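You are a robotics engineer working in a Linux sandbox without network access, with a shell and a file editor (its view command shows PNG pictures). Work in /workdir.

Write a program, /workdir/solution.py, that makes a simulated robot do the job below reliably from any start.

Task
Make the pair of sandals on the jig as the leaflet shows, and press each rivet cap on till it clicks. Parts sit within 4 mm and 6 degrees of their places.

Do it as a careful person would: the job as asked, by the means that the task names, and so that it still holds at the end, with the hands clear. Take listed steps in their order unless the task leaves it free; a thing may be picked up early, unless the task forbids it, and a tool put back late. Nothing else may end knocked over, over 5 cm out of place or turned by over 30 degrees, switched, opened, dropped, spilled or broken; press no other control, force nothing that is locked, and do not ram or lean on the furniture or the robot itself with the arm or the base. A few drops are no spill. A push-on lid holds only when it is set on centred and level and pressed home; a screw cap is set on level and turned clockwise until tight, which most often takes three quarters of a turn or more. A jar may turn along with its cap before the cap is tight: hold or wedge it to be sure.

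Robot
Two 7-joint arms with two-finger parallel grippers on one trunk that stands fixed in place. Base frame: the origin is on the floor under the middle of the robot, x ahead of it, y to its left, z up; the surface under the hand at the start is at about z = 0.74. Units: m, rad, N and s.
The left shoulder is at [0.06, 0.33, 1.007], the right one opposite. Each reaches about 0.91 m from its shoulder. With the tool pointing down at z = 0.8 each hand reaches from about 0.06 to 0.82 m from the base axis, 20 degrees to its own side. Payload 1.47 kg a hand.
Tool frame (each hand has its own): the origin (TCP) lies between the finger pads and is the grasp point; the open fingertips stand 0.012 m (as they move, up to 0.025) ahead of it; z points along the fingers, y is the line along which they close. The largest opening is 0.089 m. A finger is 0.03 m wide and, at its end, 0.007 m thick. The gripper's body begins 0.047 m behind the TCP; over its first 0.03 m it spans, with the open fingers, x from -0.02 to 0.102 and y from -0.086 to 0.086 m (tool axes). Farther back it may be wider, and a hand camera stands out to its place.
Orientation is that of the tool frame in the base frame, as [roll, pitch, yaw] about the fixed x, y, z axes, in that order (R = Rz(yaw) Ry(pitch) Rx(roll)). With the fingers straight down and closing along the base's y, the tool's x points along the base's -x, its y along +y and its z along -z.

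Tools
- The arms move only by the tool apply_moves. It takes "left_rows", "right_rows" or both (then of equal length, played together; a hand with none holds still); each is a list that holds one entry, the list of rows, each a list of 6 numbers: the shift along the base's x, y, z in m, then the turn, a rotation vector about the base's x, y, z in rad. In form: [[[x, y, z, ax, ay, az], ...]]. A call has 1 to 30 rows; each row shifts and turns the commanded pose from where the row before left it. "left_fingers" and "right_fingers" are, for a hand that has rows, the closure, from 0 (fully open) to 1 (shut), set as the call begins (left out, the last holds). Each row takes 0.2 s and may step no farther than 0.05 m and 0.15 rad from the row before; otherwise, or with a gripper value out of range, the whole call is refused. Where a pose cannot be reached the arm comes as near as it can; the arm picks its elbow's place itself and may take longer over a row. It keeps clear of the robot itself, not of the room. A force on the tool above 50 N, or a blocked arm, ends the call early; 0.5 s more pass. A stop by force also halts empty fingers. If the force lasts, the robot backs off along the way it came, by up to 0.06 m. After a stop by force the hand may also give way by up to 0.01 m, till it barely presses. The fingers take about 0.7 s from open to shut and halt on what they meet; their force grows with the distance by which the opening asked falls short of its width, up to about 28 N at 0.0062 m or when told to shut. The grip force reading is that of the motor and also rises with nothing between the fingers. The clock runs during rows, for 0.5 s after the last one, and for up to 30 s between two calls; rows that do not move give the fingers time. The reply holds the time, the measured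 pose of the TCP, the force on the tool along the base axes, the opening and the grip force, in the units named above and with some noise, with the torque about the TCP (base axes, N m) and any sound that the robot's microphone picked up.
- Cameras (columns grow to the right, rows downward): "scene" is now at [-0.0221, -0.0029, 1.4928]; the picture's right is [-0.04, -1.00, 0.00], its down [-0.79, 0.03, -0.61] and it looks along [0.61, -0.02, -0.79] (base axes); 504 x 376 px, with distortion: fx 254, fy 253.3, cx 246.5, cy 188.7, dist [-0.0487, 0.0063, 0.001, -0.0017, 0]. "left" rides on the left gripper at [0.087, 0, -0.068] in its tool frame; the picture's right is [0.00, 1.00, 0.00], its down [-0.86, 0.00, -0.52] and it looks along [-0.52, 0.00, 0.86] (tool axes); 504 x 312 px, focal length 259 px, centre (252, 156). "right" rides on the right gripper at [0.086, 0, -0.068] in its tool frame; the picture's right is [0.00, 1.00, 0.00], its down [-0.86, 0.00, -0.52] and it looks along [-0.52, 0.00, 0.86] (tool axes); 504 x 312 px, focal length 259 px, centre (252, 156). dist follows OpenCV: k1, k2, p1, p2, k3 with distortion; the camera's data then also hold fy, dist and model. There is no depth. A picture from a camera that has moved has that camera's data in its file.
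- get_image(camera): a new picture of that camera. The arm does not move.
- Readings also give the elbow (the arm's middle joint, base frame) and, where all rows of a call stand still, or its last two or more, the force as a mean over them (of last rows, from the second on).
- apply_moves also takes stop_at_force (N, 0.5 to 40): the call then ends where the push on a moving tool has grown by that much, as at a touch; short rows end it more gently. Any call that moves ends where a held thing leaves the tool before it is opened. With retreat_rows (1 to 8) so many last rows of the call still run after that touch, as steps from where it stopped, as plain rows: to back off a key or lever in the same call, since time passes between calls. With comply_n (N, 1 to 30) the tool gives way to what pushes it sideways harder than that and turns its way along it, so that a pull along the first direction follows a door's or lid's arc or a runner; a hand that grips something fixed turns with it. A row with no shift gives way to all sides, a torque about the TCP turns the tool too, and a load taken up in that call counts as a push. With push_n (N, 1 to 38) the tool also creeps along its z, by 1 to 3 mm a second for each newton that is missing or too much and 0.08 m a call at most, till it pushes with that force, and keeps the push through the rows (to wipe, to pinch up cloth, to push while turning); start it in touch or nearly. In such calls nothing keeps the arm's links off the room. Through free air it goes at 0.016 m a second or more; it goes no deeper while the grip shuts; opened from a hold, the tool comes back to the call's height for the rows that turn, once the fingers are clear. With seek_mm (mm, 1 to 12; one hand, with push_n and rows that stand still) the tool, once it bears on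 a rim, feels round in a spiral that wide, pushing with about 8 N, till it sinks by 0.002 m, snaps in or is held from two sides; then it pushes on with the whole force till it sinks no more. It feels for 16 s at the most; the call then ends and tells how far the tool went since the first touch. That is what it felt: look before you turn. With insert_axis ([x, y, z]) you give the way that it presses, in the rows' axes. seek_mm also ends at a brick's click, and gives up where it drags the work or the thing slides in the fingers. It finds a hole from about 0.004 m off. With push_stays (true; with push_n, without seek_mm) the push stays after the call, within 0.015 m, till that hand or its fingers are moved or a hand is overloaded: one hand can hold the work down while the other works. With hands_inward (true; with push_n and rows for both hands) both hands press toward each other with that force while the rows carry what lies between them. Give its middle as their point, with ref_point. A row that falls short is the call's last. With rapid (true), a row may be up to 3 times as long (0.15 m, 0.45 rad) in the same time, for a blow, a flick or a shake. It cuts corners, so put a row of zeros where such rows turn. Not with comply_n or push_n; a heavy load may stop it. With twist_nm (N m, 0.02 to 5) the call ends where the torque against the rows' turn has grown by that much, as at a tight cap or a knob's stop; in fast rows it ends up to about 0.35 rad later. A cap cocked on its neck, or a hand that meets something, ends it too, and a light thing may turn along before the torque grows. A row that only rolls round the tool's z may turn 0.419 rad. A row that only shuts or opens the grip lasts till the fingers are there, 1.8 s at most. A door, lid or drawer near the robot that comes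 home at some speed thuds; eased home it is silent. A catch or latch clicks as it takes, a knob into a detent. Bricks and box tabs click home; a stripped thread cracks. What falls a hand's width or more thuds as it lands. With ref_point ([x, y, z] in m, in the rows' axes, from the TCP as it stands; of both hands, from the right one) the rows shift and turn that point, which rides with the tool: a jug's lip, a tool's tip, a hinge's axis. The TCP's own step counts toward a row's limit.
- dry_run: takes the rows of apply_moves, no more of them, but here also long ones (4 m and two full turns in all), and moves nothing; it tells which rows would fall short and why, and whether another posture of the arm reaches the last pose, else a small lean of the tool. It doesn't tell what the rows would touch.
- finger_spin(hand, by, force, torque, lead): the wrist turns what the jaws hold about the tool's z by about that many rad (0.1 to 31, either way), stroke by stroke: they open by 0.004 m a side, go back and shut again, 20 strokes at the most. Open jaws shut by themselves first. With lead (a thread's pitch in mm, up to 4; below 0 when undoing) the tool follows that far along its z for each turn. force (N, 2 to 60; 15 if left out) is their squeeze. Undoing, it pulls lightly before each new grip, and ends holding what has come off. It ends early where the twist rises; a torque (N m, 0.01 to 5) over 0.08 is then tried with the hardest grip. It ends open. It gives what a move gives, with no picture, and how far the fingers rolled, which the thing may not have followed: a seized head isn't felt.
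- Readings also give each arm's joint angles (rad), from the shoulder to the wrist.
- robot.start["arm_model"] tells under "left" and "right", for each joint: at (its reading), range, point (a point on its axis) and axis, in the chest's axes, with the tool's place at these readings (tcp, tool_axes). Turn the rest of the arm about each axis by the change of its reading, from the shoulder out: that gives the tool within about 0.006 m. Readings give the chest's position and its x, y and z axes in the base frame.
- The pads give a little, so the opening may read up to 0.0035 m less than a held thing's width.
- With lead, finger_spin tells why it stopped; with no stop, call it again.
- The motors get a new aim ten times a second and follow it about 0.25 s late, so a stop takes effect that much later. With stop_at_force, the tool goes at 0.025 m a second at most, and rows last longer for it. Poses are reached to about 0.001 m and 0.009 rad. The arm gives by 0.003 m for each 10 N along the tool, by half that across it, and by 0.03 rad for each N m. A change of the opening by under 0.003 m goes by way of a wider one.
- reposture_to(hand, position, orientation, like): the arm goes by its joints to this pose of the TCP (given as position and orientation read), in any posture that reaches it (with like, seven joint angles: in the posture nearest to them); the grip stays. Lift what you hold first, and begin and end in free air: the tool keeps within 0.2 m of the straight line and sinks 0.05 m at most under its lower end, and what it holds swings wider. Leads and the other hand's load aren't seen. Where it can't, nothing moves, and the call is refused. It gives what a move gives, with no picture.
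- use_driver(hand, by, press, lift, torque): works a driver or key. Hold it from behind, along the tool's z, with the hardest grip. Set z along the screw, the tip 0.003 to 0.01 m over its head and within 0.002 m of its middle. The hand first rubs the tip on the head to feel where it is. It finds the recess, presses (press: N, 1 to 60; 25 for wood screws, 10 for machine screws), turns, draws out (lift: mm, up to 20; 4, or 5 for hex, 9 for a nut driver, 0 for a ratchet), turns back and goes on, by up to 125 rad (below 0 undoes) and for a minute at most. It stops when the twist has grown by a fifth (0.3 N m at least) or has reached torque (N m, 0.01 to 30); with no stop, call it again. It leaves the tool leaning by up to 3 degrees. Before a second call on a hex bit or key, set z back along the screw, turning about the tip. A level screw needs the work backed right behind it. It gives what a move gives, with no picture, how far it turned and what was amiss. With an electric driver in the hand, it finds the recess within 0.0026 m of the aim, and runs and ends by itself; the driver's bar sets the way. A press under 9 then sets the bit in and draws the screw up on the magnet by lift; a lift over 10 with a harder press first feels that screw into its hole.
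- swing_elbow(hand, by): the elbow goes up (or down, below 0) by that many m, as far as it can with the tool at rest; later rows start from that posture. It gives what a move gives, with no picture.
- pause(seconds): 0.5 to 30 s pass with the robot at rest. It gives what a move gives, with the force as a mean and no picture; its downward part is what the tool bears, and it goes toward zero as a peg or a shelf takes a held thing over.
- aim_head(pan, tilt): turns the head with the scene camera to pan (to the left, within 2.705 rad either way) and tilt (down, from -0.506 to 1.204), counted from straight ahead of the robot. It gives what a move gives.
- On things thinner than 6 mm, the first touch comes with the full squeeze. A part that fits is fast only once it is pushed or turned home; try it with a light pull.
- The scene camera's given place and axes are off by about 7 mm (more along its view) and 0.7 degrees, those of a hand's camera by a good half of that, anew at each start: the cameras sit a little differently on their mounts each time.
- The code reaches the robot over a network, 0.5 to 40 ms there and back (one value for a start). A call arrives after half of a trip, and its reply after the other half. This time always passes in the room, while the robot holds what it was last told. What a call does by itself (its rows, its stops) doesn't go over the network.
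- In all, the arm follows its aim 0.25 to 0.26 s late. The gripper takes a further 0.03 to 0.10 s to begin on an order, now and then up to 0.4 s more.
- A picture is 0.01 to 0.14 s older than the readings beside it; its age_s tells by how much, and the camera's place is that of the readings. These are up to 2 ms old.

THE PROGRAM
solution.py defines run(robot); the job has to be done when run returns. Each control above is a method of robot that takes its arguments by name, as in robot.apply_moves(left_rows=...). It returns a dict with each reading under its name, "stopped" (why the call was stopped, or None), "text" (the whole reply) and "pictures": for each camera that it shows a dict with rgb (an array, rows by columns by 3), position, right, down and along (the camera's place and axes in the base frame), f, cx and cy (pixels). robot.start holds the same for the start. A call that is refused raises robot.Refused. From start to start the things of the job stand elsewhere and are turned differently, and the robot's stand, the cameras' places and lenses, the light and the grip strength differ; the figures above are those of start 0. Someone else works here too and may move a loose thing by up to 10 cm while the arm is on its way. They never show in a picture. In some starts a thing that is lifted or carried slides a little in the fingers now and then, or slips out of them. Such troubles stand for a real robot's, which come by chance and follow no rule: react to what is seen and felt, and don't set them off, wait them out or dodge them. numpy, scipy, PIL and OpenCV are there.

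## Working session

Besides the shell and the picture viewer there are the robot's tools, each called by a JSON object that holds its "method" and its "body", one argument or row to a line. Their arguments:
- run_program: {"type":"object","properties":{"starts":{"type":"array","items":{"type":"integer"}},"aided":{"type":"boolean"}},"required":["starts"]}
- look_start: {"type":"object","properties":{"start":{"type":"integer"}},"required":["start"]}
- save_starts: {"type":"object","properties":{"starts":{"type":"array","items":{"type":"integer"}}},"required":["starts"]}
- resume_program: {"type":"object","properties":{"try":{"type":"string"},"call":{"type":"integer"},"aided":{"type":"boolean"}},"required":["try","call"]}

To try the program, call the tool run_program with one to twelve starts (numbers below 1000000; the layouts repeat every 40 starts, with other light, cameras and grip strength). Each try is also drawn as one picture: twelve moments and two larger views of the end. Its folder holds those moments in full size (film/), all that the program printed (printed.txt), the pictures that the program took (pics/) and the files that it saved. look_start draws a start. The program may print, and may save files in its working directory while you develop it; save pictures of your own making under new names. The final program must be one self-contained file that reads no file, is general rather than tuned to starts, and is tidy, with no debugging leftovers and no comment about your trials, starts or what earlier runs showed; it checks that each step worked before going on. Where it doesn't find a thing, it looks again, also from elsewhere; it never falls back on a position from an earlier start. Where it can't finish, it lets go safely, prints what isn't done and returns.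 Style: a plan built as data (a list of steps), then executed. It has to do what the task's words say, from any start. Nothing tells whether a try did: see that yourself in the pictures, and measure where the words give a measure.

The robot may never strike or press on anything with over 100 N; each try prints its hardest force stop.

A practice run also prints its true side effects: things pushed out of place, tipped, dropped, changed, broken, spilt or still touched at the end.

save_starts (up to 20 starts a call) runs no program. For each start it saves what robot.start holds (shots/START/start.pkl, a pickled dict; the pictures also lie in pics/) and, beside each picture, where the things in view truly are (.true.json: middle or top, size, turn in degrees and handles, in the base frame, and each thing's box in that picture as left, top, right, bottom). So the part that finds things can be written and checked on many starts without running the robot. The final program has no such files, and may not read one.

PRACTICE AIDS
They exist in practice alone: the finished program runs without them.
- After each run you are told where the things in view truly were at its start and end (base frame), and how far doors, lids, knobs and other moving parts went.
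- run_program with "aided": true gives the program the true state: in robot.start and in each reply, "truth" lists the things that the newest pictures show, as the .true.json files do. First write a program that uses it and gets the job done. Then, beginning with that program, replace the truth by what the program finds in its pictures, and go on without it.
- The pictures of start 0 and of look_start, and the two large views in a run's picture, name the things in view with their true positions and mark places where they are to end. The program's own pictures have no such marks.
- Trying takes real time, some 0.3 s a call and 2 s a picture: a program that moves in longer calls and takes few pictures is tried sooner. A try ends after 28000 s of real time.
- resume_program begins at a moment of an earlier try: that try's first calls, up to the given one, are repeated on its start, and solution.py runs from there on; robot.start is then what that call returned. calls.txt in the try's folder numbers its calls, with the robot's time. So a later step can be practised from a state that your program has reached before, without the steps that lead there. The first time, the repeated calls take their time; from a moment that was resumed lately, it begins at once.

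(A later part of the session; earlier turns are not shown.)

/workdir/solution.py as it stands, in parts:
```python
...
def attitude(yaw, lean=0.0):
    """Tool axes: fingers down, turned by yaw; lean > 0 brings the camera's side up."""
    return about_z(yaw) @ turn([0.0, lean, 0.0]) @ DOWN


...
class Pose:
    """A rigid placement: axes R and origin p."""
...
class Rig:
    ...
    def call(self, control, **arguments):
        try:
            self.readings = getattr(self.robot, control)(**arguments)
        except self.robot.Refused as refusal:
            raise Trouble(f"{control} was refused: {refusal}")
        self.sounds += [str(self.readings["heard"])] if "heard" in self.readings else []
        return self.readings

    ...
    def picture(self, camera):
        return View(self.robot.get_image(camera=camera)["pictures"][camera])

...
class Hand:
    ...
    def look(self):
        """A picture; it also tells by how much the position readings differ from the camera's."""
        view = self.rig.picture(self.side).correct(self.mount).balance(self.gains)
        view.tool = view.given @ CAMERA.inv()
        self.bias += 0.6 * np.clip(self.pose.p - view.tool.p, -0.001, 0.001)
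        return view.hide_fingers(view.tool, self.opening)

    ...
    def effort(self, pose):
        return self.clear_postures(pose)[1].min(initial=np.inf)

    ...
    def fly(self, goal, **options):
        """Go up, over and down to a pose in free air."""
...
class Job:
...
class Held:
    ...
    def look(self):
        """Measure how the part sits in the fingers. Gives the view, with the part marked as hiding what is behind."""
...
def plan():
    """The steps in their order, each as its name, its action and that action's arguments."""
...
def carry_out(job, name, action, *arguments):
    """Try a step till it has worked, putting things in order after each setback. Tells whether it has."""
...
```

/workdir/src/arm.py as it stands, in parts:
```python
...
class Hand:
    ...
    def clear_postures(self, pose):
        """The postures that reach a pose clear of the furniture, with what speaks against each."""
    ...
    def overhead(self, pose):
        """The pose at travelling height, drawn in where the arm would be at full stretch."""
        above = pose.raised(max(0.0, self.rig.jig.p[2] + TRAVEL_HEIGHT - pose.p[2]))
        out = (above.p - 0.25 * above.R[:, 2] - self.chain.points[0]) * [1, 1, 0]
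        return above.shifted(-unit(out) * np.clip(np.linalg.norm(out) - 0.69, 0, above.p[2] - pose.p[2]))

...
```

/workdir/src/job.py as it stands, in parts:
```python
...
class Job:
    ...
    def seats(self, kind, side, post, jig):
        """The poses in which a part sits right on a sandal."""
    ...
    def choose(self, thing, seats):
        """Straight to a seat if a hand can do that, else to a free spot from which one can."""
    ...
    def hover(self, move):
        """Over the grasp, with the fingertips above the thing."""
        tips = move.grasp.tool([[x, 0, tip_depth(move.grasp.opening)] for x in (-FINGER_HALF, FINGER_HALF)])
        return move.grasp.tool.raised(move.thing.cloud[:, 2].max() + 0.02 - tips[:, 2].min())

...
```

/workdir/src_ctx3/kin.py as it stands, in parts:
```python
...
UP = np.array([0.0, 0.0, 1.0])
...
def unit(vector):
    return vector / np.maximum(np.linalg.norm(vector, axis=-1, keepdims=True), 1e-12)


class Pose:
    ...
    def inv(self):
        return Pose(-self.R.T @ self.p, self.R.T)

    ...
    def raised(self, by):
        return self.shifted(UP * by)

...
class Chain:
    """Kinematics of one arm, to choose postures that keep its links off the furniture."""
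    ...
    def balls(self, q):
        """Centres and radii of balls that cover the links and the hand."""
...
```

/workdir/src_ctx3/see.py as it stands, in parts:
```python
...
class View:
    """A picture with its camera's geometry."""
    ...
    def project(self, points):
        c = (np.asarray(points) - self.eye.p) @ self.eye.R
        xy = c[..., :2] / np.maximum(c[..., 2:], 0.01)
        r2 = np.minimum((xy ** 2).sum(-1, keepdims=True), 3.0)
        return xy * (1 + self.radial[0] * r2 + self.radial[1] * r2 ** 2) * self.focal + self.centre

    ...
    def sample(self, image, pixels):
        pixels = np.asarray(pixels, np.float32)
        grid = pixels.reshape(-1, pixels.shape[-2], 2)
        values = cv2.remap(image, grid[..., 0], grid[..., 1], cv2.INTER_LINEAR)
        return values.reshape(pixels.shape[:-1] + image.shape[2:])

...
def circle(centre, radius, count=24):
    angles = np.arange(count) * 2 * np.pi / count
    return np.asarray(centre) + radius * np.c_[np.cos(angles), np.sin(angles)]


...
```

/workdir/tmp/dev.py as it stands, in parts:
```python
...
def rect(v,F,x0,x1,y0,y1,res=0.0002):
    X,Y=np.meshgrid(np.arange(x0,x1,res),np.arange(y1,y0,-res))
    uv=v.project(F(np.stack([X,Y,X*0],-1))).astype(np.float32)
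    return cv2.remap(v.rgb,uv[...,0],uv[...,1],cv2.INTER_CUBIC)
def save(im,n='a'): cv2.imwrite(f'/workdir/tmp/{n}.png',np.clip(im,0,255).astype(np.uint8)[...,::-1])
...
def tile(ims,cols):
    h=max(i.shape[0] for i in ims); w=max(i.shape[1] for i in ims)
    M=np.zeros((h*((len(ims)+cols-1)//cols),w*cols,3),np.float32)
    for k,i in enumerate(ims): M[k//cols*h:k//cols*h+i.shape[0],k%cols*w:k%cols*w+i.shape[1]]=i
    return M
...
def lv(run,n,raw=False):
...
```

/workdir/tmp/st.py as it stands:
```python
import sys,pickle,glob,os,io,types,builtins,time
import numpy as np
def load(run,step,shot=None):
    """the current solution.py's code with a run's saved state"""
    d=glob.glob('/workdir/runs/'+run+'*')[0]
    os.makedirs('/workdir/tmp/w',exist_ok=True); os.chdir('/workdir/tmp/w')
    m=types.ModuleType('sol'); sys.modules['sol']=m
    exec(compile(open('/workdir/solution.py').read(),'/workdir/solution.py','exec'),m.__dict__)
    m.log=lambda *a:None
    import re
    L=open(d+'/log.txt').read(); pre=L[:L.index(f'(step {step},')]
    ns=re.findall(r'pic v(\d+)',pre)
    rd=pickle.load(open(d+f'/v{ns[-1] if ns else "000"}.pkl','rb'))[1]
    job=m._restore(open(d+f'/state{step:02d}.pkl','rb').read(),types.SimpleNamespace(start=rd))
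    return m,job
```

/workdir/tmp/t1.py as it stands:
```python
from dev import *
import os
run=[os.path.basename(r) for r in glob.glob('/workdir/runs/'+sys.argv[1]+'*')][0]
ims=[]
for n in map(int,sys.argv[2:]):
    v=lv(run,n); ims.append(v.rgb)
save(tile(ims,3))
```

View /workdir/tmp/a.png

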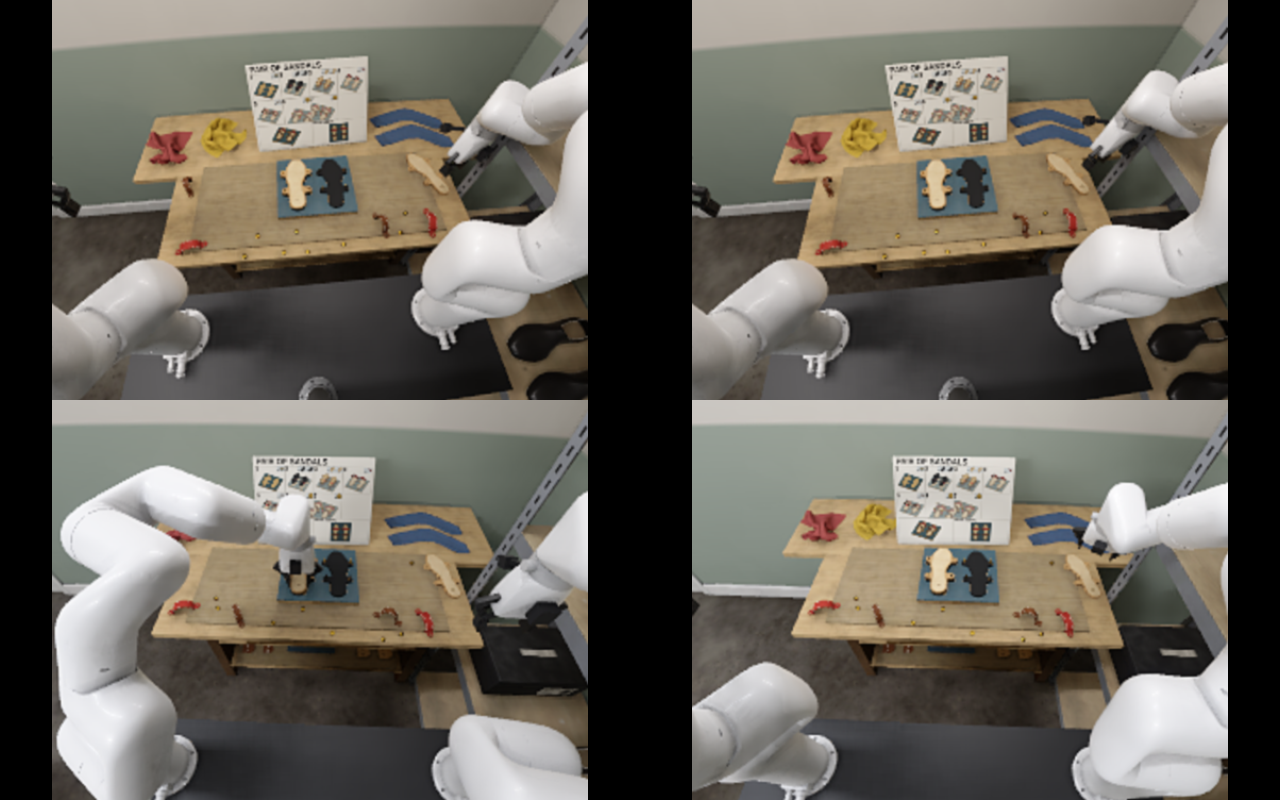

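```bash
cd /workdir/tmp && grep -h 'leant' ../runs/0*/log.txt | grep -o 'p\[[^]]*\]\|the [a-z ]* leant[^N]*N' | paste - - | sort | uniq | head -20; grep -n 'reposture' ../runs/019_start46/calls.txt | tail -3 | cut -c1-400;  python3 - <<'E'
from st import *
np.set_printoptions(precision=3,suppress=True,linewidth=170)
for run,q in (('019_start43',[-0.3,0,-0.1,2.3,0.2,0.8,-1.0]),('019_start46',None)):
    m,job=load(run,7)
    h=job.hands['right']; jig=job.rig.jig
    t=[t for t in job.loose if t.kind=='right footbed'][0]
    job.tried=[]
    mv=job.choose(t,job.seats(t.kind,'right',None,jig))
    print(run,jig.p,mv.grasp.tool.p,np.degrees(mv.grasp.tool.yaw),mv.grasp.tool.R[:,2])
    for pose in (h.overhead(job.hover(mv)),job.hover(mv)):
        q,c=h.clear_postures(pose); q=q[[c.argmin()]]
        cs,r=h.chain.balls(q); print(q); print(np.c_[jig.inv()(cs[0]),r].T)
    print(h.chain.points, h.chain.tool.p)
E
python3 t1.py 019_start46 32 ; cp a.png b.png; python3 t1.py 019_start43 32; python3 -c "
import cv2,numpy as np
cv2.imwrite('a.png',np.hstack([cv2.imread('b.png')[:,:504],cv2.imread('a.png')[:,:504]]))"
```

```text
p[ 0.4533 -0.4833  0.884 ]	the right wrist leant on something, up to 6 N
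p[ 0.4534 -0.4804  0.8319]	the right wrist leant on something, up to 34 N
p[ 0.4535 -0.4835  0.8844]	the right wrist leant on something, up to 5 N
p[ 0.4537 -0.4828  0.8838]	the right wrist leant on something, up to 15 N
p[ 0.4539 -0.4832  0.8847]	the right wrist leant on something, up to 6 N
p[ 0.4541 -0.4827  0.8841]	the right wrist leant on something, up to 12 N
p[ 0.4541 -0.4828  0.8843]	the right wrist leant on something, up to 9 N
p[ 0.4546 -0.4828  0.8848]	the right wrist leant on something, up to 17 N
p[ 0.4547 -0.4829  0.8835]	the right wrist leant on something, up to 9 N
p[ 0.4552 -0.4834  0.8515]	the right wrist leant on something, up to 30 N
p[ 0.4553 -0.4829  0.8553]	the right wrist leant on something, up to 31 N
p[ 0.4557 -0.4816  0.8347]	the right wrist leant on something, up to 27 N
p[ 0.4558 -0.4829  0.8834]	the right wrist leant on something, up to 9 N
p[ 0.4559 -0.4829  0.8832]	the right wrist leant on something, up to 8 N
p[ 0.456  -0.4821  0.856 ]	the right wrist leant on something, up to 31 N
p[ 0.4566 -0.4811  0.8198]	the right wrist leant on something, up to 28 N
p[ 0.4568 -0.4826  0.8768]	the right wrist leant on something, up to 32 N
p[ 0.457  -0.4839  0.8841]	the right wrist leant on something, up to 9 N
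p[ 0.4577 -0.484   0.8785]	the right wrist leant on something, up to 22 N
p[ 0.4579 -0.4798  0.8827]	the right wrist leant on something, up to 11 N
169:169 237.9 s reposture_to
172:172 240.9 s reposture_to
173:173 243.0 s reposture_to
019_start43 [ 0.489 -0.046  0.769] [ 0.454 -0.483  0.77 ] 26.160631375610283 [-0.002  0.139 -0.99 ]
[[-0.427 -0.     0.     2.287  0.159  0.921 -0.987]]
[[-0.404 -0.38  -0.286 -0.192 -0.098 -0.032 -0.032 -0.032  0.044 -0.008 -0.057 -0.033]
 [-0.298 -0.308 -0.351 -0.393 -0.435 -0.47  -0.45  -0.459 -0.41  -0.495 -0.398 -0.439]
 [ 0.384  0.531  0.475  0.42   0.365  0.342  0.204  0.263  0.189  0.167  0.181  0.12 ]
 [ 0.09   0.09   0.08   0.07   0.07   0.06   0.045  0.05   0.025  0.03   0.03   0.02 ]]
[[-0.418  0.153  0.     2.353  0.197  0.703 -1.032]]
[[-0.384 -0.34  -0.258 -0.177 -0.096 -0.032 -0.032 -0.032  0.044 -0.008 -0.057 -0.033]
 [-0.306 -0.326 -0.361 -0.396 -0.432 -0.47  -0.45  -0.459 -0.41  -0.495 -0.398 -0.439]
 [ 0.379  0.519  0.443  0.366  0.29   0.267  0.129  0.188  0.114  0.092  0.106  0.044]
 [ 0.09   0.09   0.08   0.07   0.07   0.06   0.045  0.05   0.025  0.03   0.03   0.02 ]]
[[ 0.06  -0.33   1.007]
 [ 0.06  -0.33   1.007]
 [ 0.029 -0.491  1.25 ]
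 [ 0.071 -0.467  1.271]
 [ 0.351 -0.266  1.338]
 [ 0.351 -0.266  1.338]
 [ 0.409 -0.217  1.241]] [ 0.409 -0.217  1.091]
019_start46 [0.639 0.005 0.769] [ 0.604 -0.442  0.768] 14.616057242147027 [-0.001  0.106 -0.994]
[[-0.24   0.383  0.     1.782  0.122  1.006 -0.564]]
[[-0.503 -0.426 -0.32  -0.214 -0.108 -0.036 -0.036 -0.036  0.046 -0.022 -0.05  -0.036]
 [-0.353 -0.372 -0.398 -0.424 -0.45  -0.471 -0.456 -0.462 -0.433 -0.506 -0.4   -0.447]
 [ 0.365  0.491  0.448  0.406  0.363  0.344  0.205  0.264  0.187  0.169  0.18   0.12 ]
 [ 0.09   0.09   0.08   0.07   0.07   0.06   0.045  0.05   0.025  0.03   0.03   0.02 ]]
[[-0.236  0.51   0.     1.848  0.142  0.814 -0.592]]
[[-0.488 -0.396 -0.3   -0.204 -0.108 -0.036 -0.036 -0.036  0.046 -0.022 -0.05  -0.036]
 [-0.356 -0.378 -0.401 -0.424 -0.448 -0.471 -0.456 -0.462 -0.433 -0.506 -0.4   -0.447]
 [ 0.353  0.469  0.406  0.343  0.281  0.261  0.122  0.182  0.105  0.087  0.098  0.038]
 [ 0.09   0.09   0.08   0.07   0.07   0.06   0.045  0.05   0.025  0.03   0.03   0.02 ]]
[[ 0.06  -0.33   1.007]
 [ 0.06  -0.33   1.007]
 [ 0.041 -0.463  1.267]
 [ 0.084 -0.439  1.283]
 [ 0.368 -0.232  1.28 ]
 [ 0.368 -0.232  1.28 ]
 [ 0.425 -0.182  1.183]] [ 0.425 -0.182  1.033]
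```

View /workdir/tmp/a.png

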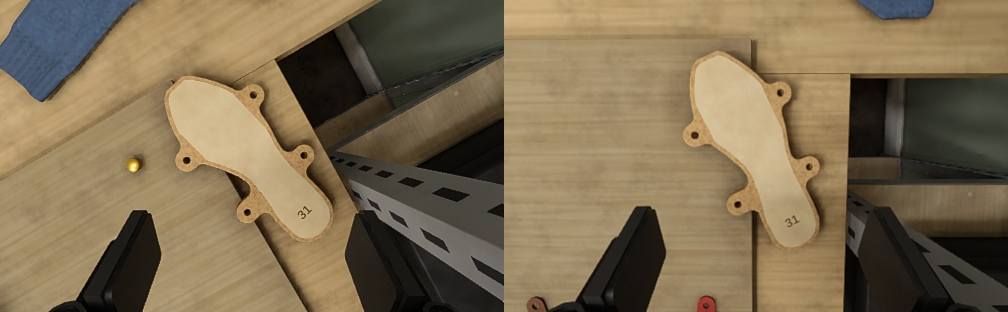

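```bash
cd /workdir/tmp && python3 - <<'E'
from dev import *
ims=[]
for run,n in (('019_start46',32),('019_start43',32)):
    v=lv(run,n); ims.append((run,n,v))
for run in ('019_start46','019_start43'):
    for n in range(8,14):
        v=lv(run,n)
        if v.h=='right': ims.append((run,n,v))
out=[]
for run,n,v in ims:
    e=v.jig.inv()(v.eye.p); print(run,n,e)
    # level map at a height: a vertical edge becomes a ray from the point under the camera
    im=np.clip(rect(v,v.jig.raised(-0.029),-0.25,0.2,-0.4,-0.8,-0.001) if 0 else rect(v,v.jig.raised(-0.029),-0.25,0.15,-0.8,-0.4,0.001),0,255).astype(np.uint8).copy()
    P=lambda x,y:(int((x+0.25)*1000),int((-0.4-y)*1000))
    for y in (-0.5,-0.55,-0.6): cv2.line(im,P(-0.25,y),P(0.15,y),(0,255,0),1)
    for x in (-0.1,-0.05,0,0.05): cv2.line(im,P(x,-0.4),P(x,-0.8),(0,255,0) if x else (255,255,0),1)
    cv2.circle(im,P(*e[:2]),4,(255,0,0),-1)
    if im[150:250].mean()>25: out.append(im)
save(tile(out[:6],3))
E
```

```text
019_start46 32 [ 0.0471 -0.4411  0.2282]
019_start43 32 [ 0.0463 -0.4055  0.2267]
019_start46 11 [ 0.0608 -0.245   0.3357]
019_start46 12 [-0.0347 -0.3109  0.3255]
019_start46 13 [-0.035  -0.1509  0.325 ]
019_start43 11 [ 0.0576 -0.243   0.3305]
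019_start43 12 [-0.0392 -0.308   0.3208]
019_start43 13 [-0.0391 -0.148   0.3206]
```

View /workdir/tmp/a.png

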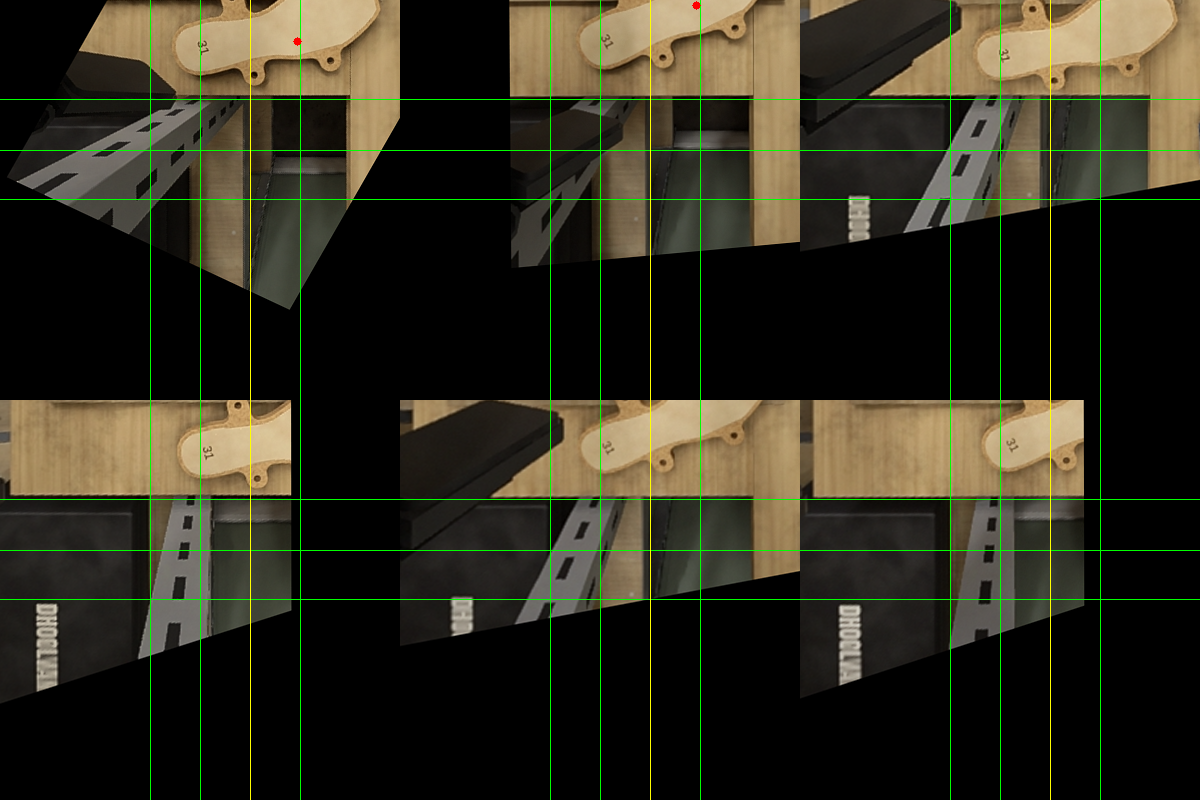

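```bash
cd /workdir/tmp && python3 - <<'E'
from dev import *
import os
out=[]
for run in ('019_start46','019_start43','019_start40','019_start49','018_start1','018_start2','014_start5'):
    vs=[v for v in (lv(run,n) for n in range(8,14)) if v.h=='right'][:2]
    def plane(v,y0,x0=-0.10,x1=-0.01):
        X,Z=np.meshgrid(np.arange(x0,x1,0.0005),np.arange(0.08,-0.06,-0.0005))
        return v.sample(v.rgb,v.project(v.jig(np.stack([X,X*0+y0,Z],-1))))
    sc=[]
    ys=np.arange(-0.56,-0.48,0.002)
    for y0 in ys:
        a,b=(plane(v,y0,-0.08,-0.045).mean(2)[:200] for v in vs); a=a-a.mean(); b=b-b.mean()
        sc.append((a*b).sum()/np.sqrt((a*a).sum()*(b*b).sum()))
    y0=ys[np.argmax(sc)]; print(run,vs[0].jig.p,round(y0,3),round(max(sc),2))
    im=plane(vs[1],y0).copy(); im[:,::20]=[0,255,0]; out.append(im)
save(tile(out,7))
E
```

```text
019_start46 [0.6395 0.0045 0.7686] -0.504 0.93
019_start43 [ 0.4894 -0.0455  0.7689] -0.504 0.82
019_start40 [0.6397 0.0054 0.7689] -0.506 0.87
019_start49 [0.5396 0.005  0.7686] -0.504 0.81
018_start1 [ 0.5904 -0.0455  0.769 ] -0.504 0.87
018_start2 [0.5905 0.0553 0.7689] -0.504 0.93
014_start5 [0.5394 0.0044 0.7689] -0.504 0.64
```

View /workdir/tmp/a.png

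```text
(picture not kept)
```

```bash
cd /workdir && python3 build.py grip,job dev && cat >> solution.py <<'E'


def run(robot):
    job = Job(robot)
    for step in plan()[:2]:
        carry_out(job, *step)
    hand = job.hands["right"]
    for p in ([0.30, -0.15, 1.05], [0.30, -0.15, 1.25], [0.45, -0.15, 1.2]):
        poses = [Pose(p, attitude(np.pi / 2, lean)) for lean in (1.3, 1.1, 0.9)] + [Pose(p, attitude(-np.pi / 2, -lean)) for lean in (0.5,)]
        pose = [q for q in poses if np.isfinite(hand.effort(q))][0]
        hand.fly(pose)
        hand.look()
    hand.fly(Pose([0.5, 0.0, 1.0], attitude(np.pi)))
    job.rig.call("aim_head", pan=-0.9, tilt=0.5)
    job.rig.picture("scene")
E
```

```text
1814 lines
```

{"method": "run_program", "body": {
  "starts": [6]
}}

```text
start 6: the program ran to its end; ended at 47 s after 34 calls; force stops 0; side effects: none; picture: runs/020_start6/film.png
truly, at the start (base frame, m): left-foot sandal sole middle [0.65, 0.21, 0.764], turned -90.0 degrees; left-foot cork footbed middle [0.7, 0.389, 0.754], turned -165.0 degrees; red toe strap middle [0.489, 0.424, 0.76], turned -75.0 degrees; brown instep strap middle [0.469, 0.247, 0.772], turned -154.0 degrees; right-foot sandal sole middle [0.65, -0.2, 0.764], turned -90.0 degrees; right-foot cork footbed middle [0.666, -0.424, 0.751], turned -75.0 degrees; red toe strap middle [0.467, -0.32, 0.763], turned 15.0 degrees; brown instep strap middle [0.476, -0.209, 0.772], turned -114.0 degrees; rivet cap middle [0.5, 0.051, 0.754], turned -163.0 degrees; rivet cap middle [0.427, -0.246, 0.745], turned 176.0 degrees; rivet cap middle [0.53, 0.33, 0.754], turned 4.0 degrees; rivet cap middle [0.446, 0.136, 0.754], turned -177.0 degrees; rivet cap middle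 [0.493, 0.315, 0.754], turned 14.0 degrees; rivet cap middle [0.422, -0.04, 0.745], turned -154.0 degrees; rivet cap middle [0.718, -0.324, 0.754], turned 98.0 degrees; rivet cap middle [0.407, -0.19, 0.745], turned -179.0 degrees
truly, at the end (base frame, m): left-foot sandal sole middle [0.65, 0.21, 0.764], turned -90.0 degrees; left-foot cork footbed middle [0.7, 0.389, 0.754], turned -165.0 degrees; red toe strap middle [0.489, 0.424, 0.76], turned -75.0 degrees; brown instep strap middle [0.469, 0.247, 0.772], turned -154.0 degrees; right-foot sandal sole middle [0.65, -0.2, 0.764], turned -90.0 degrees; right-foot cork footbed middle [0.666, -0.424, 0.751], turned -75.0 degrees; red toe strap middle [0.467, -0.32, 0.763], turned 15.0 degrees; brown instep strap middle [0.476, -0.209, 0.772], turned -114.0 degrees; rivet cap middle [0.5, 0.051, 0.754], turned -163.0 degrees; rivet cap middle [0.427, -0.246, 0.745], turned 176.0 degrees; rivet cap middle [0.53, 0.33, 0.754], turned 4.0 degrees; rivet cap middle [0.446, 0.136, 0.754], turned -177.0 degrees; rivet cap middle [0.493, 0.315, 0.754], turned 14.0 degrees; rivet cap middle [0.422, -0.04, 0.745], turned -154.0 degrees; rivet cap middle [0.407, -0.19, 0.745], turned -179.0 degrees; sandal making board middle [0.605, 0.005, 0.744], turned -90.0 degrees
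```

```bash
cd /workdir/tmp && python3 - <<'E'
from dev import *
out=[]
for n in (4,5,6,7):
    v=lv('020_start6',n); im=np.clip(v.rgb,0,255).astype(np.uint8).copy()
    J=v.jig
    def line(a,b,c):
        P=v.project(J(np.linspace(a,b,40)))
        ok=(v.eye.inv()(J(np.linspace(a,b,40)))[:,2]>0.05)
        for p in P[ok]: cv2.circle(im,tuple(np.round(p).astype(int).tolist()),1,c,-1)
    line([-0.039,-0.504,-0.3],[-0.039,-0.504,0.9],(0,255,0))
    line([-0.077,-0.504,0.26],[-0.9,-0.504,0.26],(255,0,255))
    out.append(im); print(v.eye.p)
save(tile(out,2))
E
```

```text
[ 0.3017 -0.1054  1.1572]
[ 0.3005 -0.1041  1.3567]
[ 0.4506 -0.1053  1.3071]
[-0.041  -0.0769  1.5298]
```

View /workdir/tmp/a.png

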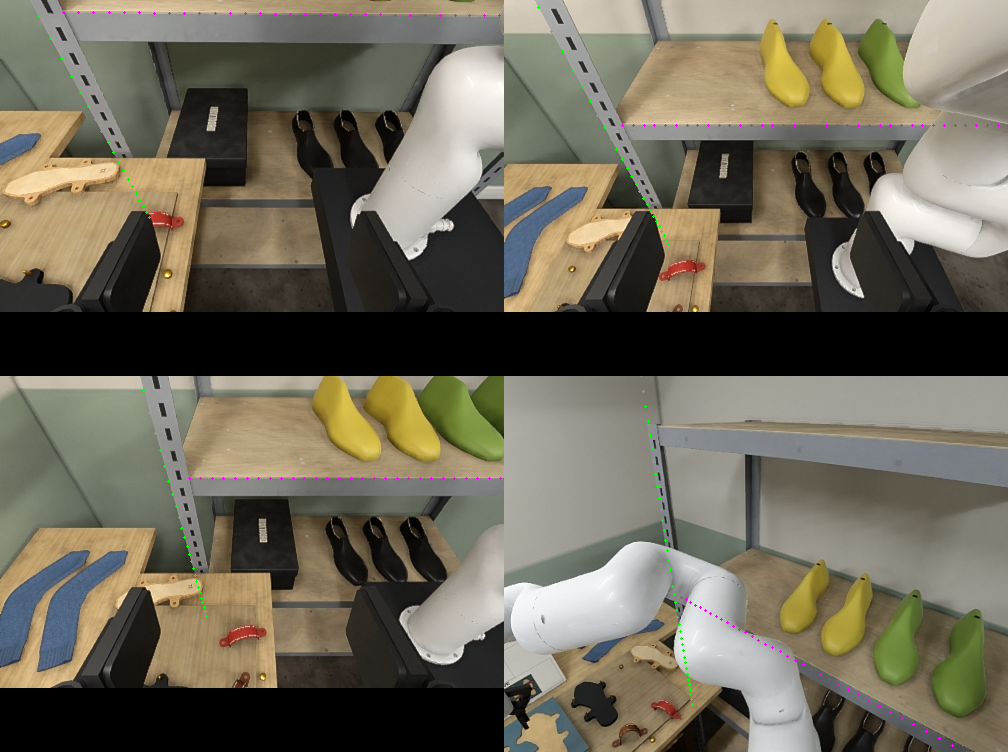

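```bash
cd /workdir/tmp && python3 - <<'E'
from dev import *
out=[]
for s in (5,0):
    st=pickle.load(open(f'/workdir/shots/{s}/start.pkl','rb'))
    v=View(st['pictures']['scene']); im=cv2.resize(np.clip(v.rgb,0,255).astype(np.uint8),None,fx=2,fy=2,interpolation=cv2.INTER_CUBIC)
    for side in ('left','right'):
        ch=Chain(st['arm_model'][side],np.array(st['chest position']))
        c,r=ch.balls(np.array(st[side+'_joint angles'])[None])
        for cc,rr in list(zip(c[0],r))[2:]:
            d=unit(cc-v.eye.p); a=unit(np.cross(d,UP)); b=np.cross(d,a)
            P=v.project(cc+rr*(np.outer(np.cos(np.arange(24)/24*6.283),a)+np.outer(np.sin(np.arange(24)/24*6.283),b)))
            cv2.polylines(im,[np.int32(P*2)],True,(255,0,255),1)
    out.append(im[:340])
save(tile(out,1))
E
```

```text
(no output)
```

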